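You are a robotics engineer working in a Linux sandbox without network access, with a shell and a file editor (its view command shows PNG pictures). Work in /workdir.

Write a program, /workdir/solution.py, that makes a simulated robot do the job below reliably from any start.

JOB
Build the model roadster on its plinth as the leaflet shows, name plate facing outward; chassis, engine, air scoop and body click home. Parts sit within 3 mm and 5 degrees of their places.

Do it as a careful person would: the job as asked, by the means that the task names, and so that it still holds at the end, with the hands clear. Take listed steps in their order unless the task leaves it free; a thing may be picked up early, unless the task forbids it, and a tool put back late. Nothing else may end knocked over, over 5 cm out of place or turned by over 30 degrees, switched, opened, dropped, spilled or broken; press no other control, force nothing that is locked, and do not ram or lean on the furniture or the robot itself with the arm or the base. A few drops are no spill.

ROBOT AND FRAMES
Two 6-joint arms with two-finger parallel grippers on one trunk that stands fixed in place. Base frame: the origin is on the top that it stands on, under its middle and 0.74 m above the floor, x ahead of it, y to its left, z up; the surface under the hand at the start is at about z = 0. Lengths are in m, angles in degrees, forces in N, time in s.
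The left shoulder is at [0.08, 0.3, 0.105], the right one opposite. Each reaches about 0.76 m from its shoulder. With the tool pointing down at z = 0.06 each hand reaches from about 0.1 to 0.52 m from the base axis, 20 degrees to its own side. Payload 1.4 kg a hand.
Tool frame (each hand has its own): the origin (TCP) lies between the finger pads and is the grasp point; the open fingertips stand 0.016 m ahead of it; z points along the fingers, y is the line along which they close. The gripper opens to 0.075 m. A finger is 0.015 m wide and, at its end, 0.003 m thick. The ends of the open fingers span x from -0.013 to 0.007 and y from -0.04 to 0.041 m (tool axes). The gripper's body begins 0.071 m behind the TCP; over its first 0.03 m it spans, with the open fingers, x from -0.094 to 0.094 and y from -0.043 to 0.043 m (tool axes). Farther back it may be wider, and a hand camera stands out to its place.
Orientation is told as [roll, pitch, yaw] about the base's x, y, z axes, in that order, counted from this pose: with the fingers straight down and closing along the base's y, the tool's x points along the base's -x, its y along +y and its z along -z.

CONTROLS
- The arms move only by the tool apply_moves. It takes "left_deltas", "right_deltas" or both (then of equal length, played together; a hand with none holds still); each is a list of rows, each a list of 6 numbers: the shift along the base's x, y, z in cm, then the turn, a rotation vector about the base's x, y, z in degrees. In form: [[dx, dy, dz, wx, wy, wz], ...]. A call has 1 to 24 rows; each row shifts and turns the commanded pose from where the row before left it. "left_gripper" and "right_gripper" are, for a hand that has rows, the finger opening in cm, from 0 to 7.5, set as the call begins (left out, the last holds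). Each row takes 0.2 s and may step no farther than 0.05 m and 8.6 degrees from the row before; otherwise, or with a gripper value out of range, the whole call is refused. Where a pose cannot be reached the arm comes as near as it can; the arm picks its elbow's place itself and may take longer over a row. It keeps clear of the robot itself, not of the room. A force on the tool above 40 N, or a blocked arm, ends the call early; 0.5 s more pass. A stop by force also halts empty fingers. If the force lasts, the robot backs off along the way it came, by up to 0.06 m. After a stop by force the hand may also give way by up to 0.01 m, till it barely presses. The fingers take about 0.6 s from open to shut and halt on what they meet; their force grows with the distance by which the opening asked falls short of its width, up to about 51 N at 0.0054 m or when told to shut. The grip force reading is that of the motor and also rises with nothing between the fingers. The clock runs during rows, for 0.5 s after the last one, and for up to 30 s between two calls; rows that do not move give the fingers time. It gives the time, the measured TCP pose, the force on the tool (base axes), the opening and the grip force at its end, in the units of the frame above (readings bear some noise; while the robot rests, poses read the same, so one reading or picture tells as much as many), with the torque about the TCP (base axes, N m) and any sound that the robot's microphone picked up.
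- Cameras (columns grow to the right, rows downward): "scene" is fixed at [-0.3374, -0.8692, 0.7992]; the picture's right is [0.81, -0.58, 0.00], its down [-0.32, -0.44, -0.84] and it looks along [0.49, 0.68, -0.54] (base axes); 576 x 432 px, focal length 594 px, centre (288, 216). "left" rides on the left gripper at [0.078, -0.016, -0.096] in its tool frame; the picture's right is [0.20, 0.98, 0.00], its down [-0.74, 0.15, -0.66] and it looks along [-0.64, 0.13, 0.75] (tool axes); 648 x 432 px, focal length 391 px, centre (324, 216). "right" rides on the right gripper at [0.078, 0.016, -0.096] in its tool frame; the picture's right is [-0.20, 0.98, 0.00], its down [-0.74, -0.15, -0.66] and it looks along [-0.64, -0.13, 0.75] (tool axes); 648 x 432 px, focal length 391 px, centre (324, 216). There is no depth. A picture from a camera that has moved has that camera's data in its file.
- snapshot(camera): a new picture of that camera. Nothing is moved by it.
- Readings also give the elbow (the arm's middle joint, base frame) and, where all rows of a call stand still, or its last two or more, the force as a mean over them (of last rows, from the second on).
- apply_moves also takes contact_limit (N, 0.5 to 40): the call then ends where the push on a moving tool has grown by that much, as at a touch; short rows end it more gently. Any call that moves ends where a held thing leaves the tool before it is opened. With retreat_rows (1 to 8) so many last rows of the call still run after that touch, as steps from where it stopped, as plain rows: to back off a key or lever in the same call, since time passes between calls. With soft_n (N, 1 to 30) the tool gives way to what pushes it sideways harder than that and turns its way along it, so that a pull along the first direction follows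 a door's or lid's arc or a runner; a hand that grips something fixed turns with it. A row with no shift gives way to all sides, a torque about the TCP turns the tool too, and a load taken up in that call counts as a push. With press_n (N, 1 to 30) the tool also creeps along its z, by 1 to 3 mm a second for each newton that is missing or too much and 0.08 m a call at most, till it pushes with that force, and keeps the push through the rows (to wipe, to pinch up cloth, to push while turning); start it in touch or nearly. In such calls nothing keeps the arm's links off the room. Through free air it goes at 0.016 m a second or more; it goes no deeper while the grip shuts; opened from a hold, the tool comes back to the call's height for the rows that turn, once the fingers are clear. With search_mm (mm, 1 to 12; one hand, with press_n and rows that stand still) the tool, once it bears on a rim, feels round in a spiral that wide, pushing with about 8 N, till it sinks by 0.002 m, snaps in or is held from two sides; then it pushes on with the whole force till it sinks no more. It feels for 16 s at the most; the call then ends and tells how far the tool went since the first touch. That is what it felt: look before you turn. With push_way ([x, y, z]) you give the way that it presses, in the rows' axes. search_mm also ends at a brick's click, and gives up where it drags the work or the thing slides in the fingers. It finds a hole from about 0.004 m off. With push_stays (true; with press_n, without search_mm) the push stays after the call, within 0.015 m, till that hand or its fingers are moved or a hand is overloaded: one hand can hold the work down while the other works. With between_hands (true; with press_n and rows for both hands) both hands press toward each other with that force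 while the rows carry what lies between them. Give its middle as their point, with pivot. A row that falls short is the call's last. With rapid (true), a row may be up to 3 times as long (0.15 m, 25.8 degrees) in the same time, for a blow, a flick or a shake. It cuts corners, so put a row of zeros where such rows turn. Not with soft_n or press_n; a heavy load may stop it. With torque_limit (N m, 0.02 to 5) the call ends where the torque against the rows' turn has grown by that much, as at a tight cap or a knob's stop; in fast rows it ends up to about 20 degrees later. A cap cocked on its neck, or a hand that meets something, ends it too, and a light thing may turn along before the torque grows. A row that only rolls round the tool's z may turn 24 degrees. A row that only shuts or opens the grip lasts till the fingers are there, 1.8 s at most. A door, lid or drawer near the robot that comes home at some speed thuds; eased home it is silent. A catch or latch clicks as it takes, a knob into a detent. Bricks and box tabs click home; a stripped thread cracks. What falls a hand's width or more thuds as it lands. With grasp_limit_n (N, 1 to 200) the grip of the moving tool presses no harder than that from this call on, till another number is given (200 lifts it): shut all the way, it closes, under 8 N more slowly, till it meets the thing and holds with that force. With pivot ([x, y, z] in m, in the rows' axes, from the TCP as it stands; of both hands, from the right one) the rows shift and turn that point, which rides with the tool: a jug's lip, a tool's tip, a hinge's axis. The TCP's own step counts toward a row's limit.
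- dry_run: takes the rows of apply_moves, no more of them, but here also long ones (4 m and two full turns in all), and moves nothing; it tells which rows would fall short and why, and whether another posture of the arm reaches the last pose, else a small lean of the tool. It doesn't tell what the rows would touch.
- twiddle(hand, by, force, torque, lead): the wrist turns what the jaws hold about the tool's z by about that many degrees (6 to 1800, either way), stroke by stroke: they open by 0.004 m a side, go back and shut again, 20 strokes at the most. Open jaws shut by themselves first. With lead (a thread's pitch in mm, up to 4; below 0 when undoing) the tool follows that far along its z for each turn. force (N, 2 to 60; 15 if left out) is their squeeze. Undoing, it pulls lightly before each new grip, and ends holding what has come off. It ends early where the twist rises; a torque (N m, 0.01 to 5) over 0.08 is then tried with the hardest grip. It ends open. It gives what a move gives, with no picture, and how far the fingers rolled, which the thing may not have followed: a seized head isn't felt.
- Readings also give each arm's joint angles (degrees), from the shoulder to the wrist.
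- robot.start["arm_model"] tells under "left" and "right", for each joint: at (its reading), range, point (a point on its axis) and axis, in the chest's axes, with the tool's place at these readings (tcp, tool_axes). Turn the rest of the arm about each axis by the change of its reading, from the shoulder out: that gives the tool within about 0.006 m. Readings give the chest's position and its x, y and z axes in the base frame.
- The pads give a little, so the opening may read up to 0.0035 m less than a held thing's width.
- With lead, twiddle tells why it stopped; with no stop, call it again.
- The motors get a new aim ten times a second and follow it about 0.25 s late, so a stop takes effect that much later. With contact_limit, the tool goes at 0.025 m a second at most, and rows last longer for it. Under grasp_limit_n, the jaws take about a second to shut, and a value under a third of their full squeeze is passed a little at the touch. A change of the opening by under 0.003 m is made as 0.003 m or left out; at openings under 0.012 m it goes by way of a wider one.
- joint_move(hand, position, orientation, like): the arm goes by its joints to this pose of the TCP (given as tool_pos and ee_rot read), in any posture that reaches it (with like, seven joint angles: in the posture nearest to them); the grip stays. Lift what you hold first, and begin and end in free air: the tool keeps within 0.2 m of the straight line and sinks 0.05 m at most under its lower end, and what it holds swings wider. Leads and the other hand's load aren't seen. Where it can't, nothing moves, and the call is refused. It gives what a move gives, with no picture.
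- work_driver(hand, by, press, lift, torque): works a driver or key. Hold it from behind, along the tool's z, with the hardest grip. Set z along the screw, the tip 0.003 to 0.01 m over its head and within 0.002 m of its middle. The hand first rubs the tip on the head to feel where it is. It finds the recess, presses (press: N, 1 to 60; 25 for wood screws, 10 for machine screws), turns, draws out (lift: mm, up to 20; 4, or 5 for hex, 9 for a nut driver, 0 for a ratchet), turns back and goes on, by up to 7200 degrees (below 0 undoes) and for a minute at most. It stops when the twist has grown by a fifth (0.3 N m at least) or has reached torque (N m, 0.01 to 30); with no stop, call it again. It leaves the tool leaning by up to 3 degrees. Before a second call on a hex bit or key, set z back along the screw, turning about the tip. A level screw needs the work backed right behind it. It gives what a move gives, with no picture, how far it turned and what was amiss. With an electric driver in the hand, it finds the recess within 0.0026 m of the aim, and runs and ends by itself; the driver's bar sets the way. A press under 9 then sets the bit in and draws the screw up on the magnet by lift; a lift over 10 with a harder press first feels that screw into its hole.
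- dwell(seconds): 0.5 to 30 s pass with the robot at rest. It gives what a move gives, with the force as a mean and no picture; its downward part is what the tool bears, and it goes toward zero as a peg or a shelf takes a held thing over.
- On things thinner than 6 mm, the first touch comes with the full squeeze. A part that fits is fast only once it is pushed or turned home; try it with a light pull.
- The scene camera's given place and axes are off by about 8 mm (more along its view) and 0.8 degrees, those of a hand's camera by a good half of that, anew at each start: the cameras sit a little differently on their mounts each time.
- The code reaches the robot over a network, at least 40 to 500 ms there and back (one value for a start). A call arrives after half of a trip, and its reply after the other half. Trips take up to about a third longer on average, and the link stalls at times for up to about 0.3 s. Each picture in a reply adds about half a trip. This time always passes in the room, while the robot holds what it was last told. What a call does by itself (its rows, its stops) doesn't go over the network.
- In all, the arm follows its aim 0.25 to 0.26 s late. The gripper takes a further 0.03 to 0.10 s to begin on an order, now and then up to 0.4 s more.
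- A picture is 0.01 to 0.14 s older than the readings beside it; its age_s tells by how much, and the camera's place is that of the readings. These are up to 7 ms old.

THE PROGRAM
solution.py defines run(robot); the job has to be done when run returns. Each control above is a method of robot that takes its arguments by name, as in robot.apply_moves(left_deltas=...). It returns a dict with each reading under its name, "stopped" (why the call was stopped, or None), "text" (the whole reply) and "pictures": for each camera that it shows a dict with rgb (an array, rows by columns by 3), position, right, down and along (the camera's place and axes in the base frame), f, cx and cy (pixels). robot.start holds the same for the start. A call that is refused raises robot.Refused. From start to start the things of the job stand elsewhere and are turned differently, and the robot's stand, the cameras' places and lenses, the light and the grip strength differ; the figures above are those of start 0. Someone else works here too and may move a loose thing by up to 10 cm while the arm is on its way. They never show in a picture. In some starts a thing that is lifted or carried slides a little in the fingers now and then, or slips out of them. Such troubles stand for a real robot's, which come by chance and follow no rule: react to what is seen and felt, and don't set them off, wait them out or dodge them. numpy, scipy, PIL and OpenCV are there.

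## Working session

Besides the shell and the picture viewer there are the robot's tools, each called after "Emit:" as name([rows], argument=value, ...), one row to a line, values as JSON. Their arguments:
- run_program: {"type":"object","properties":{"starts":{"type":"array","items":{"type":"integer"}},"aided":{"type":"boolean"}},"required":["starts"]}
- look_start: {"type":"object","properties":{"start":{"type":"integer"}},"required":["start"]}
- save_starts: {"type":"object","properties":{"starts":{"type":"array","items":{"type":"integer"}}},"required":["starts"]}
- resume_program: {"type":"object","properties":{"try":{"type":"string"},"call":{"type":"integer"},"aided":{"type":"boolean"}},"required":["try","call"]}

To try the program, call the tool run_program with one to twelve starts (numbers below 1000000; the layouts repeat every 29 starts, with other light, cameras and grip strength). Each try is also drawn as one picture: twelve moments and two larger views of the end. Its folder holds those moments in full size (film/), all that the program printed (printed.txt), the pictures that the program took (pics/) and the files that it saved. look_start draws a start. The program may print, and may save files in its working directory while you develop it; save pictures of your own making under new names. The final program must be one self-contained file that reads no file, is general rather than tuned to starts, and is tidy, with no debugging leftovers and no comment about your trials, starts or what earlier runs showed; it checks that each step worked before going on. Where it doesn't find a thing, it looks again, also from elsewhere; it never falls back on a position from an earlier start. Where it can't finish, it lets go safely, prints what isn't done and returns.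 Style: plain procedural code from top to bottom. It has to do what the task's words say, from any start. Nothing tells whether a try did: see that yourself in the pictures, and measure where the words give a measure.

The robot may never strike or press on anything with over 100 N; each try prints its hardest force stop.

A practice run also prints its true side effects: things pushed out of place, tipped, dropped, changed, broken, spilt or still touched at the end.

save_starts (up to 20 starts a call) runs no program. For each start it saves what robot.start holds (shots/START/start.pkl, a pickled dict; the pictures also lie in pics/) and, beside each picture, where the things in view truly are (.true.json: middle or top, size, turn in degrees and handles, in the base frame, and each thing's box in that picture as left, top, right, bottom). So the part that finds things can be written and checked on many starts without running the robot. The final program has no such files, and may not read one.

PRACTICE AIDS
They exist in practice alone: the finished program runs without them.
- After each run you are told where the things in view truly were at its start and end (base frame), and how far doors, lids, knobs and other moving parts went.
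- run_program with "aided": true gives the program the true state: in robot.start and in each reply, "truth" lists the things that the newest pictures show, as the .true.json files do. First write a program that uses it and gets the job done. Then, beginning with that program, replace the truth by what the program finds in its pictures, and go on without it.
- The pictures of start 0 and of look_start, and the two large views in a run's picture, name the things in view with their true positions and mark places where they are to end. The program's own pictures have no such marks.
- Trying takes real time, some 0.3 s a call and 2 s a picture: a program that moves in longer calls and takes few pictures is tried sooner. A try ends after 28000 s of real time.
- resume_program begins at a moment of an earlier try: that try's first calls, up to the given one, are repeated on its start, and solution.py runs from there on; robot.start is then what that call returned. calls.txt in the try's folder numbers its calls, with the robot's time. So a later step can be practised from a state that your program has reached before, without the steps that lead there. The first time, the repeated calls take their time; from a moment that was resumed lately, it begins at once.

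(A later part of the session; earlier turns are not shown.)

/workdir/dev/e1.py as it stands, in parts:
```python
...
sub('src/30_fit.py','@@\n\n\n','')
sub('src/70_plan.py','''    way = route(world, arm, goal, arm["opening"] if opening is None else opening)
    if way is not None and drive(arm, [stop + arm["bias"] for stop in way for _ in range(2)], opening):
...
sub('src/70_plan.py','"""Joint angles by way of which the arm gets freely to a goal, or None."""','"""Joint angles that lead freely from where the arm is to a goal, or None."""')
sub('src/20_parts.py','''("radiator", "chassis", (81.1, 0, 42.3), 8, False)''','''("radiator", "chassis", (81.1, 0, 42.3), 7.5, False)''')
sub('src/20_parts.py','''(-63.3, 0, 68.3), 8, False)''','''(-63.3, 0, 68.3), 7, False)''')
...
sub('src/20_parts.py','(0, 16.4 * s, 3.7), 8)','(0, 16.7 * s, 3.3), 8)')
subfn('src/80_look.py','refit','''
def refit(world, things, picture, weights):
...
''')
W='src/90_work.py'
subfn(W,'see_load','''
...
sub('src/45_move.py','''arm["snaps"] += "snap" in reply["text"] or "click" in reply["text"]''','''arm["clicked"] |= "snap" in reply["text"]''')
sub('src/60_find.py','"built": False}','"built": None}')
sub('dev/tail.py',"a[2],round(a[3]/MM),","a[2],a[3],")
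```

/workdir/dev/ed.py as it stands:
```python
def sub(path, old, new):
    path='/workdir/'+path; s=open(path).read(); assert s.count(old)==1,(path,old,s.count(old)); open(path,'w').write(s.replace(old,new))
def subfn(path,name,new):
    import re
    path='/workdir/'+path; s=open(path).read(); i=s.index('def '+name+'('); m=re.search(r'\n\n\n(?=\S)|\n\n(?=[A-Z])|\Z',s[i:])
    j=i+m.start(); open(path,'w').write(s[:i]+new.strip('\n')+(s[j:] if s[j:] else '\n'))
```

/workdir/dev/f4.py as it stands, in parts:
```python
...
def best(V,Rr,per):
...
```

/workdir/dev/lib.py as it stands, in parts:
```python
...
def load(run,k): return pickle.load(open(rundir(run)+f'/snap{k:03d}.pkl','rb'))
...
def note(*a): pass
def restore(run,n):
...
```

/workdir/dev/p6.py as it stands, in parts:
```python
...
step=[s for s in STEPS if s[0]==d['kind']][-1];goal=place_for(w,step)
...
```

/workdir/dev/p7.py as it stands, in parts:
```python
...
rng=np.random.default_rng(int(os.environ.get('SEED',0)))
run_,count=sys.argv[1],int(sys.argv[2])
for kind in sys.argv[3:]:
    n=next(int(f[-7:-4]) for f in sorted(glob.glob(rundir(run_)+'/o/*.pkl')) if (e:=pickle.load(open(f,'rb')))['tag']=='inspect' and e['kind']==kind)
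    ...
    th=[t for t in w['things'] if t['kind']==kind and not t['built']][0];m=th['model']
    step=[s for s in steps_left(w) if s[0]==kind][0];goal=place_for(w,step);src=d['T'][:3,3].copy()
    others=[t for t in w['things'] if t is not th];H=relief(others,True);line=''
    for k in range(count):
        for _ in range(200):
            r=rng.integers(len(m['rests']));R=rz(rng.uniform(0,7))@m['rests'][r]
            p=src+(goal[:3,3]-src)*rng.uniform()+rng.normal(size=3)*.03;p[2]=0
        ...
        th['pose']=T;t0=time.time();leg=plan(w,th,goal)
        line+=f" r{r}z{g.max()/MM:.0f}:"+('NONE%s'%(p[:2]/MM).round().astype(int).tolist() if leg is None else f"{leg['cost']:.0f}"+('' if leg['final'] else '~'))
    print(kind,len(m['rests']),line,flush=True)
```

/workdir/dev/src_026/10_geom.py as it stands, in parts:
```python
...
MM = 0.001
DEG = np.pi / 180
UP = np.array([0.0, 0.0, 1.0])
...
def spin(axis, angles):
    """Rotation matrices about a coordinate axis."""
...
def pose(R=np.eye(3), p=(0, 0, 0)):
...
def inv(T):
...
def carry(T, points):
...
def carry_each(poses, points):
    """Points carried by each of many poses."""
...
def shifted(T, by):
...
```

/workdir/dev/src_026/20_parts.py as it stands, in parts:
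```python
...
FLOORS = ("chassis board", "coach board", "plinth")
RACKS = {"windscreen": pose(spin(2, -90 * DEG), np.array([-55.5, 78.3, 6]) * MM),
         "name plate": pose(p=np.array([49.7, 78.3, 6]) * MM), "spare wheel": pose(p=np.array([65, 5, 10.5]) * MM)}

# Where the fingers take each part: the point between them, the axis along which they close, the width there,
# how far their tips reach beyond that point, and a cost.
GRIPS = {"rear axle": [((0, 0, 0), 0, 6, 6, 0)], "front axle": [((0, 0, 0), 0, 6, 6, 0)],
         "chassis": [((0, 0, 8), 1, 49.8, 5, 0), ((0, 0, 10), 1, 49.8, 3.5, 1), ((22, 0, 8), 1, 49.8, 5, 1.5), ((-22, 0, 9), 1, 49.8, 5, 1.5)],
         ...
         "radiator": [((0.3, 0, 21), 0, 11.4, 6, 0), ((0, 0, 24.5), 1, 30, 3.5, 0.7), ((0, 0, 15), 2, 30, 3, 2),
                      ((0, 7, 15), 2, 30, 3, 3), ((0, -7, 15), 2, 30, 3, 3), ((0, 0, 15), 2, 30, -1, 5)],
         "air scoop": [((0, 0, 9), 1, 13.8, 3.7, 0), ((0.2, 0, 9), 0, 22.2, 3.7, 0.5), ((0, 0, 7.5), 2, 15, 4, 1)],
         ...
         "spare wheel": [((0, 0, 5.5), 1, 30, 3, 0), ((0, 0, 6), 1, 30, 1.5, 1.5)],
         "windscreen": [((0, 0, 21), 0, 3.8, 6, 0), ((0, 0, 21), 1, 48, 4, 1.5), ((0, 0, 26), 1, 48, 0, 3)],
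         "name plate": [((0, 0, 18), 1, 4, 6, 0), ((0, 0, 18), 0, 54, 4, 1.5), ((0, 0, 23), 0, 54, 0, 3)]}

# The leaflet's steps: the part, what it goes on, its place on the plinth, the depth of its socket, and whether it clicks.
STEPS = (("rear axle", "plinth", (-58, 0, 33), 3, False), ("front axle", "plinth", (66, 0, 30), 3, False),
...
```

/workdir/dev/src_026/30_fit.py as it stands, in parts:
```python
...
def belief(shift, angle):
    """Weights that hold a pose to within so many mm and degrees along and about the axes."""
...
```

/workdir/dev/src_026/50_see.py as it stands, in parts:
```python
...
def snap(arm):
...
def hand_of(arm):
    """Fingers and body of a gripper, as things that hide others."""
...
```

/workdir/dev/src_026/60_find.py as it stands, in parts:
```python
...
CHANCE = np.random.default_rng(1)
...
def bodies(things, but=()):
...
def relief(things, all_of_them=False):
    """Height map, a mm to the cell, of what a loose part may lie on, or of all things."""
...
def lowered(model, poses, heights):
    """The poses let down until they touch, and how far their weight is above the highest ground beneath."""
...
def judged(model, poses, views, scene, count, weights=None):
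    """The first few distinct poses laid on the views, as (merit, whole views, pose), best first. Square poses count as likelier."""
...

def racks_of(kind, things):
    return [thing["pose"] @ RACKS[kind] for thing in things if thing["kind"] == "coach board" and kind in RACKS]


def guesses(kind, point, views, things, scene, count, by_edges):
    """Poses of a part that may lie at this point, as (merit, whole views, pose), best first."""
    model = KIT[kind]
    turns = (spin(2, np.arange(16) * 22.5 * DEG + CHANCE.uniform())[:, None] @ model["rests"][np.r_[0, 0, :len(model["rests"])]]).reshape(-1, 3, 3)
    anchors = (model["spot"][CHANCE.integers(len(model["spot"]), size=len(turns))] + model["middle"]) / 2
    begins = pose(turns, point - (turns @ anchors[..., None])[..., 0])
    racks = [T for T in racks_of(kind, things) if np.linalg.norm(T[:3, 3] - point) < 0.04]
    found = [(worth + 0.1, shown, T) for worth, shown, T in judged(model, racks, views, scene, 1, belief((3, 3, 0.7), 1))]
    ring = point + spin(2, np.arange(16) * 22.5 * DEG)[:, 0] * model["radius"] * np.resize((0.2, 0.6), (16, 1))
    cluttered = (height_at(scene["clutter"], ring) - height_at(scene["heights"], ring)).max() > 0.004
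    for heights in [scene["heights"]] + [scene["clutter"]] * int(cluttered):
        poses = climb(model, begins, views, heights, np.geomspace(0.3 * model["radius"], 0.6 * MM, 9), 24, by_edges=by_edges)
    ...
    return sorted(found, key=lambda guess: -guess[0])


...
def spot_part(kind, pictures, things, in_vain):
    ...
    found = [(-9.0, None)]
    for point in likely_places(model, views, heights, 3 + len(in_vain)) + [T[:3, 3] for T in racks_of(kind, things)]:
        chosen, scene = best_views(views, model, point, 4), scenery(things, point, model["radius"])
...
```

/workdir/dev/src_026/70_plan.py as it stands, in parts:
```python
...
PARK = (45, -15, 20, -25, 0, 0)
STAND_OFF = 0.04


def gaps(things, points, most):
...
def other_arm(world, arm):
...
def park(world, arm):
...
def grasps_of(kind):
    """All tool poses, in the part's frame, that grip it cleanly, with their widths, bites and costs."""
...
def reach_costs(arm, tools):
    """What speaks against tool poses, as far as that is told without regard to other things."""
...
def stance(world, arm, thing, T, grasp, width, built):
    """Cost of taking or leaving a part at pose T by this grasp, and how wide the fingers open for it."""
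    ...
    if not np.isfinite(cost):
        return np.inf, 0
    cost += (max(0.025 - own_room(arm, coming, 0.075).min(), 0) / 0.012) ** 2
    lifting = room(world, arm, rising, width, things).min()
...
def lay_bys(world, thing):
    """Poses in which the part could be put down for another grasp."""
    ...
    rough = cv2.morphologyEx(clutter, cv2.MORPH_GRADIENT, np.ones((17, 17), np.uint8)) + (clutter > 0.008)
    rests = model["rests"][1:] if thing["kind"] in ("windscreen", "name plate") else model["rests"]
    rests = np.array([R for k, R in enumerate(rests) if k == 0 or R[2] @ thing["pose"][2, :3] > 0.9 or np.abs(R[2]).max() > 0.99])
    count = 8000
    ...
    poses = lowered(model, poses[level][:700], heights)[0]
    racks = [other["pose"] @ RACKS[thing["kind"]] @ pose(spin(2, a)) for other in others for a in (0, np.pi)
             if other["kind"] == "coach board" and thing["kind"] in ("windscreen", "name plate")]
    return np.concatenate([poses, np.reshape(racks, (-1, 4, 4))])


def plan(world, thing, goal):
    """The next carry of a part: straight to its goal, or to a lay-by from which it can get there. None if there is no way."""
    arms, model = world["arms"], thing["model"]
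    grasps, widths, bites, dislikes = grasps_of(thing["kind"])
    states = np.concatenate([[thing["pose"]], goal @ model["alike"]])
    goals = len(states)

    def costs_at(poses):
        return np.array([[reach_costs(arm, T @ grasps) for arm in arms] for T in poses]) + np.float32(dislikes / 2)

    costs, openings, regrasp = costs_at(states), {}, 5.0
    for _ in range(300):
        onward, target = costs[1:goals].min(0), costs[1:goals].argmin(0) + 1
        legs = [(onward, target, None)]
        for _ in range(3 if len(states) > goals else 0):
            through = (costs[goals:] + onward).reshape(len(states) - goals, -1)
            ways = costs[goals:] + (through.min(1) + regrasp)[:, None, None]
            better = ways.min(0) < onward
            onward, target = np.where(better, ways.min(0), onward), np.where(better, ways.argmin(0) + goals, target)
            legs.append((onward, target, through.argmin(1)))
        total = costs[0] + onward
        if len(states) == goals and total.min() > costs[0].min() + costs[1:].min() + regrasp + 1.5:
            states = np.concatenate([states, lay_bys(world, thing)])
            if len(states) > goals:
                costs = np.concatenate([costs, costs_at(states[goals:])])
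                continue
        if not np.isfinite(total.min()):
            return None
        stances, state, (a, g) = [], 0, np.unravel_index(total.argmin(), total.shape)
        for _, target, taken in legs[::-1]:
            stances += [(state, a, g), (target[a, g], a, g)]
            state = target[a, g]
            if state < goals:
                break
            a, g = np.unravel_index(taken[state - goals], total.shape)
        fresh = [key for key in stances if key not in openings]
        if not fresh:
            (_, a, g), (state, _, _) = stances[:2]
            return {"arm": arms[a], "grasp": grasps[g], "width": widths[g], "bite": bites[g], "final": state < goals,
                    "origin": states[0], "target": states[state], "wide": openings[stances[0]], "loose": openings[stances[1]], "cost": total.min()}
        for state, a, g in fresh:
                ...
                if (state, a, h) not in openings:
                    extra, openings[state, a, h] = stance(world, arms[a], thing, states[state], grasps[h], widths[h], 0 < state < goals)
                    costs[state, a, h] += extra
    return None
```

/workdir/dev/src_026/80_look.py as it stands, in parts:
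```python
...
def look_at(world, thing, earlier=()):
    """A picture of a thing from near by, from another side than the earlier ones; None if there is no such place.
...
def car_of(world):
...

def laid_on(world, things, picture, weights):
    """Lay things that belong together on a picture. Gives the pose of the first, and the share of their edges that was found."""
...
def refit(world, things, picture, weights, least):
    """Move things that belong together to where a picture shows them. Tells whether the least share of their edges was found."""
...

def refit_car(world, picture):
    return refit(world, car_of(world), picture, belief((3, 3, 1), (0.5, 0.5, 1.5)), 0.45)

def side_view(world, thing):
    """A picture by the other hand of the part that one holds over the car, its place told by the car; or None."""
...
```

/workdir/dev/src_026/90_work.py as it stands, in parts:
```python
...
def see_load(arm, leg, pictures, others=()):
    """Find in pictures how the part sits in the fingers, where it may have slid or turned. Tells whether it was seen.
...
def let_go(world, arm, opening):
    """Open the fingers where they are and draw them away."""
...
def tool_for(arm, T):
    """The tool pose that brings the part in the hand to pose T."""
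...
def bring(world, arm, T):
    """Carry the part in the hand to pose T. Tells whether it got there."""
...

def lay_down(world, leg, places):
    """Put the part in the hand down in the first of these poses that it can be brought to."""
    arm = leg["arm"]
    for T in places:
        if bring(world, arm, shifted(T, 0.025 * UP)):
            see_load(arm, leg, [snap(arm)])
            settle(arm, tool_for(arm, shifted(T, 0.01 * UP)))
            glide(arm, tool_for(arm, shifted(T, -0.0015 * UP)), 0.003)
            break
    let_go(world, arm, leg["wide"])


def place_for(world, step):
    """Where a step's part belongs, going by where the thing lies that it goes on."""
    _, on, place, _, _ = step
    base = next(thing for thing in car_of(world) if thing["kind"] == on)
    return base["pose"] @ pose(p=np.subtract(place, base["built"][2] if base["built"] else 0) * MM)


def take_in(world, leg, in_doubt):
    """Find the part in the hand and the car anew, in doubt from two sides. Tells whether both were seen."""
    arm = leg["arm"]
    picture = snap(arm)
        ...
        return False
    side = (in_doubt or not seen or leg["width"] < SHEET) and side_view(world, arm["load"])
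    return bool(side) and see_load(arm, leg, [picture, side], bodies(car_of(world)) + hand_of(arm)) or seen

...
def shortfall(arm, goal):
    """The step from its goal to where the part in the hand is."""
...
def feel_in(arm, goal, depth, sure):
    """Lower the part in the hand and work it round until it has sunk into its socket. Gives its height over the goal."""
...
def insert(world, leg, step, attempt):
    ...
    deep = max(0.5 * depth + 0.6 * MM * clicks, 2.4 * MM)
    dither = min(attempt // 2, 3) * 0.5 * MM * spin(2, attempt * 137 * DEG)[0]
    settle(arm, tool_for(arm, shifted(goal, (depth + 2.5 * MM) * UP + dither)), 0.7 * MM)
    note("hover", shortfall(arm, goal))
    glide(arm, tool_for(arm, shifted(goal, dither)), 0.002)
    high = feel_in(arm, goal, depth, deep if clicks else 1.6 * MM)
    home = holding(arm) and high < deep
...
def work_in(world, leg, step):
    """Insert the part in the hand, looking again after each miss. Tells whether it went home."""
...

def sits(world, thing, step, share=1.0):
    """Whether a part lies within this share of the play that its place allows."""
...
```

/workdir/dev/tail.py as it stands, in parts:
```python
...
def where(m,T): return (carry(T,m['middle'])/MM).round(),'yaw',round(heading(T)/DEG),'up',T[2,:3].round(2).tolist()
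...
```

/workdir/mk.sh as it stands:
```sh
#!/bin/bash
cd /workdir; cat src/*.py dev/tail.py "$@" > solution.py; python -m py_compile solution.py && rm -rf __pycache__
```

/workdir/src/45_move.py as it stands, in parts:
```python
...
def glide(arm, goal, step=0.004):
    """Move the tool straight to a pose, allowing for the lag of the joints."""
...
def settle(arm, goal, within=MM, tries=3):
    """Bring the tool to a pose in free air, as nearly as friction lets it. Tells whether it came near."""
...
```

View /tmp/a.png

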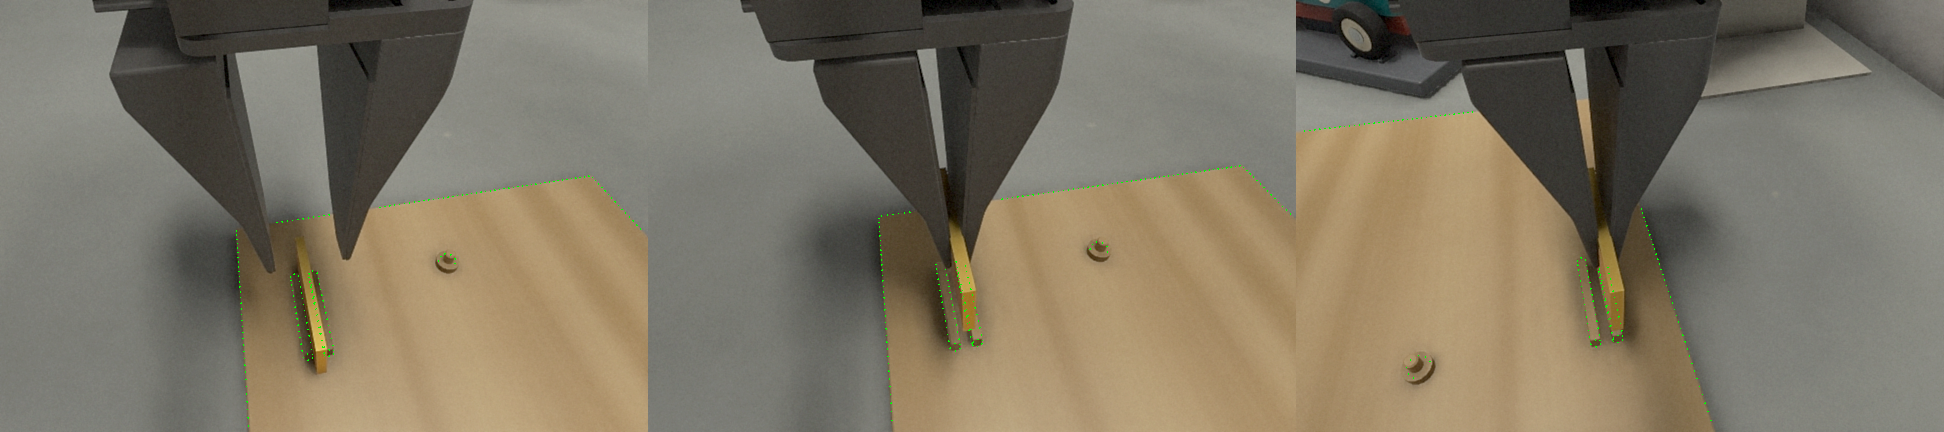

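```bash
cd /workdir/dev && cat > /tmp/e.py <<'E'
from ed import *
s=open('/workdir/src/20_parts.py').read()
i=s.index('RACKS = {');j=s.index('\n\n# Where the fingers')
s=s[:i].rstrip('\n')+s[j:]
i=s.index("# The leaflet's steps")
s=s[:i]+'''# The leaflet's steps: the part, the floor that it goes on, its place and turn there, the depth of its socket, and whether it clicks.
STEPS = (("rear axle", "plinth", (-58, 0, 33, 0), 3, False), ("front axle", "plinth", (66, 0, 30, 0), 3, False),
         ("chassis", "plinth", (4, 0, 28.4, 0), 10, True), ("engine", "plinth", (50, 0, 42.3, 0), 7, True),
         ("radiator", "plinth", (81.1, 0, 42.3, 0), 7.5, False), ("air scoop", "plinth", (50, 0, 59.1, 0), 5, True),
         ("seat", "plinth", (-26, 11.5, 47.4, 0), 6, False), ("seat", "plinth", (-26, -11.5, 47.4, 0), 6, False),
         ("body", "plinth", (-24, 0, 42.3, 0), 5, True), ("spare wheel", "plinth", (-63.3, 0, 68.3, 0), 7, False),
         ("windscreen", "plinth", (5.6, 0, 59.3, 0), 8.5, False), ("name plate", "plinth", (0, -66, 13.4, 0), 8.5, False))
RACKS = (("spare wheel", "coach board", (65, 5, 10.5, 0), 5.5, False), ("windscreen", "coach board", (-55.5, 78.3, 6, -90), 7, False),
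         ("name plate", "coach board", (49.7, 78.3, 5.5, 0), 7, False), ("name plate", "coach board", (49.7, 78.3, 5.5, 180), 7, False))
'''
open('/workdir/src/20_parts.py','w').write(s)
sub('src/20_parts.py','''((0, 0, 26), 1, 48, 0, 3)],''','''((0, 0, 26), 1, 48, 0, 3),
                        ((0, 0, 23), 1, 48, -1, 4), ((0, 0, 23), 1, 48, -2.5, 5)],''')
sub('src/20_parts.py','''((0, 0, 23), 0, 54, 0, 3)]}''','''((0, 0, 23), 0, 54, 0, 3),
                        ((0, 0, 20), 0, 54, -1, 4), ((0, 0, 20), 0, 54, -2.5, 5)]}''')
subfn('src/60_find.py','racks_of','''
def place_for(things, step):
    """Where a step's part belongs, going by where its floor lies."""
    *place, degrees = step[2]
    return things[FLOORS.index(step[1])]["pose"] @ pose(spin(2, degrees * DEG), np.multiply(place, MM))


def racks_of(kind, things):
    return [place_for(things, rack) for rack in RACKS if rack[0] == kind]
''')
sub('src/60_find.py','judged(model, racks, views, scene, 1, belief((3, 3, 0.7), 1))','judged(model, racks, views, scene, 2, belief((3, 3, 0.7), 1))')
sub('src/60_find.py','[T[:3, 3] for T in racks_of(kind, things)]:','[T[:3, 3] for T in racks_of(kind, things)[:1]]:')
sub('src/70_plan.py','''    racks = [other["pose"] @ RACKS[thing["kind"]] @ pose(spin(2, a)) for other in others for a in (0, np.pi)
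             if other["kind"] == "coach board" and thing["kind"] in ("windscreen", "name plate")]
    return np.concatenate([poses, np.reshape(racks, (-1, 4, 4))])''','''    return np.concatenate([poses, np.reshape(racks_of(thing["kind"], others) if sheet else [], (-1, 4, 4))])''')
sub('src/70_plan.py','''    rests = model["rests"][1:] if thing["kind"] in ("windscreen", "name plate") else model["rests"]
''','''    sheet = thing["kind"] in ("windscreen", "name plate")
    rests = model["rests"][int(sheet):]
''')
sub('src/70_plan.py','''    goals = len(states)
''','''    goals, at_goal = len(states), states[1:, None] @ grasps
''')
sub('src/70_plan.py','''                    extra, openings[state, a, h] = stance(world, arms[a], thing, states[state], grasps[h], widths[h], 0 < state < goals)
                    costs[state, a, h] += extra
''','''                    final = 0 < state < goals
                    extra, opening = stance(world, arms[a], thing, states[state], grasps[h], widths[h], final)
                    twins = np.argwhere(np.abs(at_goal - at_goal[state - 1, h]).max((2, 3)) < 1e-6) + (1, 0) if final else [(state, h)]
                    for same, k in twins:
                        openings[same, a, k] = opening
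                        costs[same, a, k] += extra
''')
# sites
sub('src/80_look.py','''def laid_on(''','''def site_of(world, step):
    """The things that a step's part goes on."""
    return car_of(world) if step[1] == "plinth" else [world["things"][FLOORS.index(step[1])]]


def laid_on(''')
subfn('src/80_look.py','refit_car','''
def refit_site(world, step, picture):
    return refit(world, site_of(world, step), picture, belief((3, 3, 1), (0.5, 0.5, 1.5)), 0.45)
''')
subfn('src/80_look.py','side_view','''
def side_view(world, thing, site):
    """A picture by the other hand of the part that one holds over a site, its place told by that site; or None."""
    picture = look_at(world, thing)
    T, found = laid_on(world, site, picture, belief(4, 1.5)) if picture else (None, 0)
    return dict(picture, pose=site[0]["pose"] @ inv(T) @ picture["pose"]) if found > 0.45 else None
''')
s=open('/workdir/src/90_work.py').read()
i=s.index('def lay_down');j=s.index('def take_in')
s=s[:i]+s[j:]
s=s.replace('place_for(world, ','place_for(world["things"], ').replace('refit_car(world, picture)','refit_site(world, step, picture)')
s=s.replace('take_in(world, leg, ','take_in(world, leg, step, ')
open('/workdir/src/90_work.py','w').write(s)
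sub('src/90_work.py','''    """Find the part in the hand and the car anew, in doubt from two sides. Tells whether both were seen."""
    arm = leg["arm"]''','''    """Find the part in the hand and what it goes on anew, in doubt from two sides. Tells whether both were seen."""
    arm, site = leg["arm"], site_of(world, step)''')
sub('src/90_work.py','side_view(world, arm["load"])','side_view(world, arm["load"], site)')
sub('src/90_work.py','[picture, side], bodies(car_of(world)) + hand_of(arm))','[picture, side], bodies(site) + hand_of(arm))')
sub('src/90_work.py','''    dither = min(attempt // 2, 3) * 0.5 * MM * spin(2, attempt * 137 * DEG)[0]
    settle(arm, tool_for(arm, shifted(goal, (depth + 2.5 * MM) * UP + dither)), 0.7 * MM)
    note("hover", shortfall(arm, goal))
    glide(arm, tool_for(arm, shifted(goal, dither)), 0.002)
    high = feel_in(arm, goal, depth, deep if clicks else 1.6 * MM)''','''    aim = shifted(goal, 0.8 * MM * np.sqrt(max(attempt - 1, 0)) * spin(2, attempt * 137 * DEG)[0])
    settle(arm, tool_for(arm, shifted(aim, (depth + 2.5 * MM) * UP)), 0.7 * MM)
    note("hover", shortfall(arm, goal))
    glide(arm, tool_for(arm, aim), 0.002)
    high = feel_in(arm, aim, depth, deep if clicks else 1.6 * MM)''')
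sub('src/90_work.py','def sits(','''def lay_down(world, leg, places):
    """Put the part in the hand down in the first of these poses that it can be brought to or, in a rack, be fitted into."""
    arm, thing = leg["arm"], leg["arm"]["load"]
    for T in places:
        racks = [rack for rack in RACKS if rack[0] == thing["kind"] and sits(world, dict(thing, pose=T), rack, 3)]
        if not bring(world, arm, shifted(T, 0.025 * UP)):
            continue
        if not racks:
            see_load(arm, leg, [snap(arm)])
            settle(arm, tool_for(arm, shifted(T, 0.01 * UP)))
            glide(arm, tool_for(arm, shifted(T, -0.0015 * UP)), 0.003)
        if not racks or work_in(world, leg, racks[0]):
            break
    park(world, other_arm(world, arm))
    let_go(world, arm, leg["wide"])


def sits(''')
E
PYTHONPATH=. python /tmp/e.py; sed -i 's/place_for(w,/place_for(w["things"],/' p5.py p6.py p7.py; grep -n "name plate.*#[0-9]* \[" ../runs/026*/log.txt | head -12 | cut -c1-150; cat > /tmp/q.py <<'E'
from lib import *
for rd in sorted(glob.glob('/workdir/runs/02[56]_*')):
    out=''
    for kind in ('name plate','windscreen','spare wheel'):
        for f in sorted(glob.glob(rd+'/o/*.pkl')):
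            e=pickle.load(open(f,'rb'))
            if e['tag']=='inspect' and e['kind']==kind:
                out+=f" {(carry(inv(e['things'][1]['pose']),e['T'][:3,3])/MM).round(1)}";break
    print(rd[-8:],out)
E
PYTHONPATH=. python /tmp/q.py
```

```text
../runs/026_start34/log.txt:217:[502 163s] inspect name plate #114 [ 417. -236.   21.] yaw -89 up [0.0, 0.01, 1.0] [(1.57, 0), (1.54, 0), (1.26, 179),
../runs/026_start36/log.txt:233:[598 279s] inspect name plate #131 [ 467. -239.   19.] yaw -91 up [-0.0, -0.0, 1.0] [(1.8, 0), (1.57, 179), (1.54, 179
../runs/026_start36/log.txt:237:[629 283s] inspect name plate #133 [ 450. -236.   10.] yaw 89 up [0.0, -0.95, -0.32] [(1.75, 0), (1.23, 179), (1.23, 1
../runs/026_start36/log.txt:240:[672 303s] inspect name plate #134 [ 450. -237.   11.] yaw 88 up [-0.01, -0.95, -0.32] [(1.81, 0), (1.53, 17), (1.28, 
../runs/026_start36/log.txt:243:[717 328s] inspect name plate #135 [ 450. -237.   11.] yaw 89 up [-0.0, -0.95, -0.32] [(1.79, 0), (1.52, 15), (1.27, 1
../runs/026_start36/log.txt:246:[760 346s] inspect name plate #136 [ 450. -237.   11.] yaw 89 up [-0.0, -0.94, -0.33] [(1.74, 0), (1.22, 14), (1.21, 1
../runs/026_start36/log.txt:249:[806 370s] inspect name plate #137 [ 451. -236.   11.] yaw 89 up [0.0, -0.95, -0.33] [(1.8, 0), (1.54, 16), (1.27, 179
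../runs/026_start36/log.txt:252:[853 392s] inspect name plate #138 [ 450. -237.   11.] yaw 89 up [-0.0, -0.95, -0.32] [(1.81, 0), (1.54, 16), (1.28, 1
../runs/026_start36/log.txt:255:[897 419s] inspect name plate #139 [ 450. -237.   11.] yaw 89 up [-0.0, -0.95, -0.32] [(1.8, 0), (1.51, 15), (1.27, 17
../runs/026_start40/log.txt:224:[559 191s] inspect name plate #122 [ 409. -242.   21.] yaw -89 up [-0.0, -0.0, 1.0] [(1.56, 0), (1.2, 179), (1.18, 179
../runs/026_start42/log.txt:223:[504 178s] inspect name plate #124 [ 455. -232.   20.] yaw -89 up [0.0, -0.0, 1.0] [(1.71, 0), (1.41, 179), (1.39, 179
../runs/026_start44/log.txt:341:[740 236s] inspect name plate #174 [ 471. -233.   20.] yaw -83 up [-0.0, -0.01, 1.0] [(1.54, 0), (1.25, 179), (1.25, 1Traceback (most recent call last):
  File "/tmp/q.py", line 1, in <module>
    from lib import *
  File "/workdir/dev/lib.py", line 3, in <module>
    for f in sorted(glob.glob('/workdir/src/*.py')): exec(compile(open(f).read(),f,'exec'))
                                                     ~~~~^^^^^^^^^^^^^^^^^^^^^^^^^^^^^^^^^^
  File "/workdir/src/10_geom.py", line 1, in <module>
    import cv2
ModuleNotFoundError: No module named 'cv2'
```

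```bash
cd /workdir/dev && python - < /tmp/q.py | cut -c1-100 | head -20; for s in 35:104 37:129 43:100 51:99 36:133; do python p5.py 026_start${s%:*} ${s#*:} | tail -1; done
```

```text
5_start0  [49.7 79.3  7.4] [-56.3  78.3   6.8] [65.   4.9 11.3]
_start10  [49.4 77.1  6.3] [-55.1  77.6   6.1] [65.7  3.5 11.6]
_start17  [52.2 77.9  6. ] [-53.8  77.3   7.8] [66.7  3.5 12. ]
_start18 
5_start2  [49.2 79.3  5.3] [-55.   79.9   5.6] [67.1  4.3  8.6]
_start21  [50.1 77.6  7. ] [-55.2  81.    6.8] [65.3  5.  11. ]
_start22 
_start25  [50.6 76.8  6.8] [-53.3  80.8   4.1] [65.   5.2 11.2]
5_start3  [50.2 78.   7.1] [-54.5  78.3   8.2] [65.2  5.1 11.8]
5_start9  [50.4 77.4  6.9] [-54.7  79.    8. ] [65.1  4.2 10.9]
_start34  [49.6 78.3  7.3] [-55.1  78.2   7. ] [64.8  5.  11.5]
_start35  [65.1  4.7 11.4]
_start36  [49.9 77.8  5.4] [-55.2  77.9   5.8] [65.1  4.9 10.2]
_start37  [64.9  4.7 11.4]
_start40  [49.6 77.4  7.7] [-54.8  78.6   5.9] [63.8  5.2 10.4]
_start42  [50.5 77.9  6.8] [-55.5  77.3   6.7] [64.4  4.6 10.5]
_start43  [64.6  4.9 11.5]
_start44  [50.  76.1  6.8] [-56.3  77.4   7. ] [64.9  4.9 10.3]
_start47  [49.6 78.4  7.4] [-55.2  78.6   6.6] [65.2  4.1 10.2]
_start51  [65.1  5.3 10.6]
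('right', np.True_, np.float32(1.555422)) 5.591364622116089
('right', np.True_, np.float32(7.3310146)) 21.717280626296997
('right', np.True_, np.float32(7.3352766)) 33.725616455078125
None 199.36904430389404
('right', np.False_, np.float32(37.042194)) 35.31809449195862
```

```bash
cd /workdir/dev && cat > p8.py <<'E'
from lib import *
import time,lib,collections
run_,n=sys.argv[1],int(sys.argv[2]);d,w,pics=restore(run_,n)
th=[t for t in w['things'] if t['kind']==d['kind'] and not t['built']][0];th['pose']=d['T']
step=[s for s in STEPS if s[0]==d['kind']][-1];goal=place_for(w['things'],step)
C=collections.Counter();_s=lib.stance;t0=time.time()
def st(world,arm,thing,T,grasp,width,built):
    r=_s(world,arm,thing,T,grasp,width,built);C[('goal' if built else 'src' if T is thing['pose'] or (T==thing['pose']).all() else 'lay',arm['hand'],'ok' if r[0]<1 else 'poor' if r[0]<99 else 'inf')]+=1
    if time.time()-t0>60: print(C);sys.exit()
    return r
lib.stance=st
leg=plan(w,th,goal);print(leg and (leg['arm']['hand'],leg['final'],leg['cost']),time.time()-t0,C)
E
python p8.py 026_start51 99; python p8.py 026_start43 100;  python p8.py 026_start36 133
```

```text
Counter({('lay', 'right', 'ok'): 494, ('lay', 'left', 'ok'): 431, ('lay', 'left', 'poor'): 220, ('lay', 'right', 'poor'): 195, ('goal', 'left', 'inf'): 122, ('lay', 'left', 'inf'): 69, ('goal', 'right', 'inf'): 44, ('goal', 'left', 'poor'): 44, ('lay', 'right', 'inf'): 35, ('goal', 'left', 'ok'): 32, ('src', 'right', 'ok'): 18, ('src', 'left', 'ok'): 8, ('goal', 'right', 'poor'): 6, ('src', 'left', 'inf'): 2})
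('right', np.True_, np.float32(7.3352766)) 35.70691776275635 Counter({('goal', 'left', 'inf'): 149, ('lay', 'right', 'ok'): 104, ('lay', 'left', 'poor'): 82, ('lay', 'left', 'ok'): 69, ('lay', 'right', 'poor'): 52, ('goal', 'right', 'inf'): 48, ('lay', 'left', 'inf'): 41, ('lay', 'right', 'inf'): 36, ('goal', 'left', 'poor'): 23, ('src', 'right', 'ok'): 16, ('goal', 'left', 'ok'): 11, ('src', 'right', 'poor'): 4, ('src', 'right', 'inf'): 4, ('goal', 'right', 'poor'): 4})
('right', np.False_, np.float32(37.042194)) 45.111104011535645 Counter({('lay', 'right', 'poor'): 201, ('lay', 'right', 'inf'): 199, ('lay', 'right', 'ok'): 169, ('lay', 'left', 'inf'): 113, ('lay', 'left', 'poor'): 36, ('lay', 'left', 'ok'): 28, ('src', 'right', 'inf'): 17, ('src', 'right', 'poor'): 8, ('goal', 'left', 'ok'): 6, ('src', 'right', 'ok'): 4, ('goal', 'left', 'poor'): 4, ('goal', 'right', 'inf'): 4, ('goal', 'right', 'ok'): 2, ('goal', 'left', 'inf'): 1})
```

```bash
cd /workdir/dev && cat > /tmp/e.py <<'E'
from ed import *
subfn('src/70_plan.py','plan','''
def plan(world, thing, goal):
    """The next carry of a part: straight to its goal, or to a lay-by from which it can get there. None if there is no way.

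    Costs are kept for each pose, arm and grasp. Room is checked only along the cheapest way, and what is unchecked gets ever dearer.
    """
    arms, model = world["arms"], thing["model"]
    grasps, widths, bites, dislikes = grasps_of(thing["kind"])
    states = np.concatenate([[thing["pose"]], goal @ model["alike"]])
    goals, at_goal = len(states), states[1:, None] @ grasps

    def costs_at(poses):
        return np.array([[reach_costs(arm, T @ grasps) for arm in arms] for T in poses]) + np.float32(dislikes / 2)

    costs, openings, regrasp = costs_at(states), {}, 5.0
    for round_ in range(400):
        onward, target = costs[1:goals].min(0), costs[1:goals].argmin(0) + 1
        legs = [(target, None)]
        for _ in range(3 if len(states) > goals else 0):
            through = (costs[goals:] + onward).reshape(len(states) - goals, -1)
            ways = costs[goals:] + (through.min(1) + regrasp)[:, None, None]
            better = ways.min(0) < onward
            onward, target = np.where(better, ways.min(0), onward), np.where(better, ways.argmin(0) + goals, target)
            legs.append((target, through.argmin(1)))
        total = costs[0] + onward
        if len(states) == goals and total.min() > costs[0].min() + costs[1:].min() + regrasp + 1.5:
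            states = np.concatenate([states, lay_bys(world, thing)])
            if len(states) > goals:
                costs = np.concatenate([costs, costs_at(states[goals:]) + np.float32(0.02 * round_)])
                continue
        if not np.isfinite(total.min()):
            break
        stances, state, (a, g) = [], 0, np.unravel_index(total.argmin(), total.shape)
        for target, taken in legs[::-1]:
            stances += [(state, a, g), (target[a, g], a, g)]
            state = target[a, g]
            if state < goals:
                break
            a, g = np.unravel_index(taken[state - goals], total.shape)
        fresh = [key for key in stances if key not in openings]
        if not fresh:
            (_, a, g), (state, _, _) = stances[:2]
            return {"arm": arms[a], "grasp": grasps[g], "width": widths[g], "bite": bites[g], "final": state < goals,
                    "origin": states[0], "target": states[state], "wide": openings[stances[0]], "loose": openings[stances[1]], "cost": total.min()}
        for state, a, g in fresh:
            near, final = np.flatnonzero(np.isfinite(costs[state, a])), 0 < state < goals
            for h in near[np.argsort(np.abs(grasps[near] - grasps[g]).sum((1, 2)))[:6]]:
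                if (state, a, h) not in openings:
                    extra, opening = stance(world, arms[a], thing, states[state], grasps[h], widths[h], final)
                    twins = np.argwhere(np.abs(at_goal - at_goal[state - 1, h]).max((2, 3)) < 1e-6) + (1, 0) if final else [(state, h)]
                    for same, k in twins:
                        openings[same, a, k] = opening
                        costs[same, a, k] += extra - 0.02 * round_
        costs += np.float32(0.02)
        costs[tuple(np.transpose(list(openings)))] -= np.float32(0.02)
    return None
''')
E
PYTHONPATH=. python /tmp/e.py; python p8.py 026_start51 99; python p8.py 026_start43 100;  python p8.py 026_start36 133
```

```text
('right', np.True_, np.float32(6.7124643)) 7.588783502578735 Counter({('goal', 'left', 'inf'): 56, ('goal', 'right', 'inf'): 44, ('src', 'right', 'ok'): 12, ('goal', 'left', 'poor'): 12, ('goal', 'right', 'poor'): 6, ('src', 'left', 'ok'): 6, ('goal', 'left', 'ok'): 4})
('right', np.True_, np.float32(7.3352766)) 14.355795860290527 Counter({('goal', 'left', 'inf'): 77, ('goal', 'right', 'inf'): 48, ('lay', 'left', 'poor'): 48, ('lay', 'left', 'ok'): 42, ('lay', 'right', 'ok'): 38, ('lay', 'right', 'poor'): 22, ('lay', 'right', 'inf'): 18, ('src', 'right', 'ok'): 16, ('goal', 'left', 'poor'): 14, ('lay', 'left', 'inf'): 6, ('goal', 'left', 'ok'): 5, ('src', 'right', 'poor'): 4, ('src', 'right', 'inf'): 4, ('goal', 'right', 'poor'): 4})
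('right', np.False_, np.float32(36.8822)) 24.355796813964844 Counter({('lay', 'right', 'poor'): 124, ('lay', 'right', 'ok'): 114, ('lay', 'left', 'inf'): 113, ('lay', 'right', 'inf'): 109, ('lay', 'left', 'poor'): 36, ('lay', 'left', 'ok'): 28, ('src', 'right', 'inf'): 17, ('src', 'right', 'poor'): 8, ('goal', 'left', 'ok'): 6, ('src', 'right', 'ok'): 4, ('goal', 'left', 'poor'): 4, ('goal', 'right', 'inf'): 4, ('goal', 'right', 'ok'): 2, ('goal', 'left', 'inf'): 1})
```

```bash
cd /workdir/dev && cat > /tmp/e.py <<'E'
from ed import *
subfn('src/70_plan.py','plan','''
def cheapest_way(costs, goals):
    """From costs for each pose, arm and grasp, the cheapest way's cost and its stances, each (pose, arm, grasp).

    The first pose is where the part lies, then come its goals, then lay-bys.
    """
    onward, target = costs[1:goals].min(0), costs[1:goals].argmin(0) + 1
    legs = [(target, None)]
    for _ in range(3 if len(costs) > goals else 0):
        through = (costs[goals:] + onward).reshape(len(costs) - goals, -1)
        ways = costs[goals:] + (through.min(1) + REGRASP)[:, None, None]
        better = ways.min(0) < onward
        onward, target = np.where(better, ways.min(0), onward), np.where(better, ways.argmin(0) + goals, target)
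        legs.append((target, through.argmin(1)))
    total = costs[0] + onward
    stances, state, (a, g) = [], 0, np.unravel_index(total.argmin(), total.shape)
    for target, taken in legs[::-1]:
        stances += [(state, a, g), (target[a, g], a, g)]
        state = target[a, g]
        if state < goals:
            return total.min(), stances
        a, g = np.unravel_index(taken[state - goals], total.shape)


def plan(world, thing, goals, prices=0, final=True):
    """The next carry of a part: straight to one of its goals, or to a lay-by on the way. None if there is no way.

    Room is checked only along the cheapest way, and with each round what is unchecked counts as dearer.
    """
    arms, (grasps, widths, bites, dislikes) = world["arms"], grasps_of(thing["kind"])

    def costs_at(poses):
        return np.array([[reach_costs(arm, T @ grasps) for arm in arms] for T in poses]) + np.float32(dislikes / 2)

    states = np.concatenate([[thing["pose"]], goals])
    costs, count, at_goal = costs_at(states), len(states), goals[:, None] @ grasps if final else None
    costs[1:] += np.reshape(prices, (-1, 1, 1))
    openings, spots = np.zeros_like(costs), lay_bys(world, thing) if final else []
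    for round_ in range(400):
        cost, stances = cheapest_way(costs + np.float32(0.02 * round_) * (openings == 0), count)
        if len(spots) and cost > costs[0].min() + costs[1:].min() + REGRASP + 1.5:
            more = costs_at(spots)
            states, costs, openings = (np.concatenate(pair) for pair in ((states, spots), (costs, more), (openings, np.zeros_like(more))))
            spots = []
        elif not np.isfinite(cost):
            break
        elif all(openings[key] for key in stances):
            (_, a, g), (state, _, _) = stances[:2]
            return {"arm": arms[a], "grasp": grasps[g], "width": widths[g], "bite": bites[g], "final": final and state < count,
                    "origin": states[0], "target": states[state], "wide": openings[stances[0]], "loose": openings[stances[1]], "cost": cost}
        else:
            for state, a, g in (key for key in stances if not openings[key]):
                near, built = np.flatnonzero(np.isfinite(costs[state, a])), final and 0 < state < count
                for h in near[np.argsort(np.abs(grasps[near] - grasps[g]).sum((1, 2)))[:6]]:
                    if not openings[state, a, h]:
                        same, k = np.nonzero(np.abs(at_goal - at_goal[state - 1, h]).max((2, 3)) < 1e-6) if built else (state - 1, h)
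                        extra, openings[same + 1, a, k] = stance(world, arms[a], thing, states[state], grasps[h], widths[h], built)
                        costs[same + 1, a, k] += extra
    return None
''')
sub('src/70_plan.py','STAND_OFF = 0.04\n','STAND_OFF = 0.04\nREGRASP = 5.0\n')
sub('src/70_plan.py','return np.inf, 0\n','return np.inf, width\n')
sub('src/90_work.py','plan(world, thing, place_for(world["things"], step))','plan(world, thing, place_for(world["things"], step) @ thing["model"]["alike"])')
E
PYTHONPATH=. python /tmp/e.py; sed -i 's/plan(w,th,goal)/plan(w,th,goal@th["model"]["alike"])/' p5.py p6.py p7.py p8.py; python p8.py 026_start51 99; python p8.py 026_start43 100;  python p8.py 026_start36 133
python - <<'E'
s=open('/workdir/dev/p7.py').read()
s=s.replace("""('NONE%s'%(p[:2]/MM).round().astype(int).tolist() if""","""('NONE'+src_ok()+str((p[:2]/MM).round().astype(int).tolist()) if""")
s=s.replace("for kind in sys.argv[3:]:","""def src_ok():
    G,W,B,C=grasps_of(th['kind']);n=0
    for arm in w['arms']:
        c=reach_costs(arm,th['pose']@G)
        for g in rng.permutation(np.flatnonzero(np.isfinite(c)))[:60]: n+=np.isfinite(stance(w,arm,th,th['pose'],G[g],W[g],False)[0])
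    return f'/src{n}'
for kind in sys.argv[3:]:""")
s=s.replace("r=rng.integers(len(m['rests']));","r=1+k%(len(m['rests'])-1);").replace("for k in range(count):","for k in range(max(count,len(m['rests'])-1)):")
s=s.replace("""line+=f" r{r}z""","""line+=f" {time.time()-t0:.0f}s r{r}{R[2].round(1).tolist()}z""")
open('/workdir/dev/p7.py','w').write(s)
E
(time timeout 480 python p7.py 025_start10 5 engine radiator "air scoop") > /tmp/o1 2>&1 & (time timeout 480 python p7.py 025_start10 4 seat windscreen "name plate" "spare wheel") > /tmp/o2 2>&1; wait; cat /tmp/o1 /tmp/o2
```

```text
('right', np.True_, np.float32(6.7124643)) 11.237430334091187 Counter({('goal', 'left', 'inf'): 56, ('goal', 'right', 'inf'): 44, ('src', 'right', 'ok'): 12, ('goal', 'left', 'poor'): 12, ('goal', 'right', 'poor'): 6, ('src', 'left', 'ok'): 6, ('goal', 'left', 'ok'): 4})
('right', np.True_, np.float32(7.3352766)) 23.294762134552002 Counter({('goal', 'left', 'inf'): 77, ('goal', 'right', 'inf'): 48, ('lay', 'left', 'poor'): 48, ('lay', 'left', 'ok'): 42, ('lay', 'right', 'ok'): 38, ('lay', 'right', 'poor'): 22, ('lay', 'right', 'inf'): 18, ('src', 'right', 'ok'): 16, ('goal', 'left', 'poor'): 14, ('lay', 'left', 'inf'): 6, ('goal', 'left', 'ok'): 5, ('src', 'right', 'poor'): 4, ('src', 'right', 'inf'): 4, ('goal', 'right', 'poor'): 4})
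('right', np.False_, np.float32(37.042194)) 25.748292446136475 Counter({('lay', 'right', 'poor'): 124, ('lay', 'right', 'ok'): 114, ('lay', 'left', 'inf'): 113, ('lay', 'right', 'inf'): 109, ('lay', 'left', 'poor'): 36, ('lay', 'left', 'ok'): 28, ('src', 'right', 'inf'): 17, ('src', 'right', 'poor'): 8, ('goal', 'left', 'ok'): 6, ('src', 'right', 'ok'): 4, ('goal', 'left', 'poor'): 4, ('goal', 'right', 'inf'): 4, ('goal', 'right', 'ok'): 2, ('goal', 'left', 'inf'): 1})
engine 12  2s r1[-0.9, 0.4, -0.0]z6:12~ 28s r2[-0.9, -0.4, 0.0]z0:21~ 3s r3[-0.6, -0.8, 0.2]z6:NONE/src0[439, 327] 25s r4[-0.6, 0.8, 0.2]z0:32~ 13s r5[1.0, 0.0, 0.0]z6:18~ 6s r6[0.0, 1.0, -0.1]z6:15~ 6s r7[-0.0, 0.0, -1.0]z6:20~ 7s r8[0.0, 0.4, -0.9]z6:18~ 41s r9[0.0, -1.0, -0.1]z6:39~ 3s r10[0.0, -0.4, -0.9]z6:18~ 4s r11[-1.0, 0.0, 0.0]z0:15~
radiator 6  18s r1[-1.0, 0.1, 0.0]z0:18~ 30s r2[1.0, 0.0, 0.0]z0:NONE/src19[405, 191] 100s r3[0.0, -0.8, -0.6]z0:NONE/src20[445, 182] 17s r4[0.0, 0.8, -0.6]z0:29~ 2s r5[-0.0, 0.0, -1.0]z6:NONE/src22[438, 247]

real	8m0.015s
user	7m49.900s
sys	0m0.347s
seat 5  37s r1[1.0, 0.0, 0.0]z0:21~ 11s r2[0.0, -1.0, 0.0]z0:12~ 8s r3[0.0, 1.0, -0.0]z0:13~ 1s r4[-0.7, 0.0, -0.7]z0:NONE/src25[395, -55]
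windscreen 3  139s r1[-0.0, 0.0, -1.0]z6:NONE/src18[466, -140] 34s r2[1.0, 0.0, 0.0]z0:26~ 168s r1[-0.0, 0.0, -1.0]z0:NONE/src5[350, -29] 36s r2[1.0, 0.0, 0.0]z0:23~

real	8m0.017s
user	7m51.975s
sys	0m0.279s
```

```bash
cd /workdir/dev && cat > /tmp/e.py <<'E'
from ed import *
sub('src/70_plan.py','def cheapest_way(','''def tipping_poses(world, thing):
    """Poses at lay-bys from which the part, once let go, falls onto another side than now."""
    model, spots = thing["model"], lay_bys(world, thing)
    turns = Rotation.random(len(spots), CHANCE).as_matrix()
    poses = pose(turns, carry_each(spots, model["middle"]) - turns @ model["middle"])
    return lowered(model, poses[turns[:, 2] @ thing["pose"][2, :3] < 0.6], relief(world["things"]))[0]


def cheapest_way(''')
sub('src/70_plan.py','def plan(world, thing, goals, prices=0, final=True):','def plan(world, thing, goals, final):')
sub('src/70_plan.py','''    Room is checked only along the cheapest way, and with each round what is unchecked counts as dearer.''','''    Of goals that are not final the most upright is best. Room is checked only along the cheapest way,
    and with each round what is unchecked counts as dearer.''')
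sub('src/70_plan.py','''    costs[1:] += np.reshape(prices, (-1, 1, 1))
''','''    costs[1:] += 0 if final else 10 * (1 - goals[:, 2, 2, None, None])
''')
sub('src/90_work.py','''    leg = plan(world, thing, place_for(world["things"], step) @ thing["model"]["alike"])
''','''    goals = place_for(world["things"], step) @ thing["model"]["alike"]
    leg = plan(world, thing, goals, True) or plan(world, thing, goals, True) or plan(world, thing, tipping_poses(world, thing), False)
''')
sub('src/20_parts.py','''                      ((0, 7, 15), 2, 30, 3, 3),''','''                      ((0, 0, 23.5), 1, 30, 1, 2.5), ((0, 7, 15), 2, 30, 3, 3),''')
E
PYTHONPATH=. python /tmp/e.py; sed -i 's/plan(w,th,goal@th\["model"\]\["alike"\])/plan(w,th,goal@th["model"]["alike"],True)/' p5.py p6.py p7.py p8.py
python - <<'E'
s=open('/workdir/dev/p7.py').read()
s=s.replace("    return f'/src{n}'","""    leg=plan(w,th,tipping_poses(w,th),False)
    return f'/src{n}/tip'+(f"{leg['target'][2,:3].round(1)}{leg['cost']:.0f}" if leg else 'None')""")
s=s.replace("    print(kind,len(m['rests']),line,flush=True)","        print(kind,line,flush=True);line=''")
open('/workdir/dev/p7.py','w').write(s)
E
(time timeout 540 python p7.py 025_start10 5 radiator "air scoop" seat) > /tmp/o1 2>&1 & (time timeout 540 python p7.py 025_start10 4  "spare wheel" "name plate") > /tmp/o2 2>&1; wait; cat /tmp/o1 /tmp/o2
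```

```text
radiator  29s r1[-1.0, 0.1, 0.0]z0:17~
radiator  30s r2[1.0, 0.0, 0.0]z0:26~
radiator  100s r3[0.0, -0.8, -0.6]z0:NONE/src8/tip[-0.1 -0.9  0.4]12[430, 190]
radiator  90s r4[0.0, 0.8, -0.6]z0:37~
radiator  2s r5[-0.0, 0.0, -1.0]z0:NONE/src16/tip[ 0.1 -1.  -0.3]18[429, 151]
air scoop  3s r1[-1.0, 0.1, 0.0]z6:8
air scoop  33s r2[1.0, 0.0, 0.0]z16:42~
air scoop  2s r3[0.0, 1.0, 0.0]z6:10
air scoop  44s r4[-0.0, 0.0, -1.0]z6:NONE/src21/tip[ 0.  -0.8 -0.6]21[328, 312]
air scoop  17s r5[0.0, -1.0, 0.0]z6:22~
seat  13s r1[1.0, 0.0, 0.0]z0:21~
seat  6s r2[0.0, -1.0, 0.0]z0:14~
seat  4s r3[0.0, 1.0, -0.0]z0:13~
seat  1s r4[-0.7, 0.0, -0.7]z0:NONE/src44/tip[-1.  -0.1  0.2]16[340, -54]
seat  17s r1[1.0, 0.0, 0.0]z0:21~

real	6m56.069s
user	6m47.176s
sys	0m0.442s
spare wheel  31s r1[-0.7, -0.7, 0.0]z6:13
spare wheel  60s r1[-0.7, -0.7, 0.0]z6:16~
spare wheel  24s r1[-0.7, -0.7, 0.0]z6:13
spare wheel  26s r1[-0.7, -0.7, 0.0]z6:13
name plate  28s r1[0.0, 1.0, 0.0]z6:28~
name plate  2s r2[0.0, -1.0, 0.0]z6:15
name plate  125s r3[-0.0, 0.0, -1.0]z0:NONE/src5/tip[ 0.4  0.8 -0.5]21[335, -31]
name plate  17s r1[0.0, 1.0, 0.0]z6:28~

real	5m29.770s
user	5m14.571s
sys	0m5.170s
```

```bash
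cd /workdir && ./mk.sh && python -m pyflakes solution.py 2>/dev/null | head; grep -n "refit_car\|RACKS\[" solution.py; rm -rf dev/src_027 && cp -r src dev/src_027
```

```text
(no output)
```

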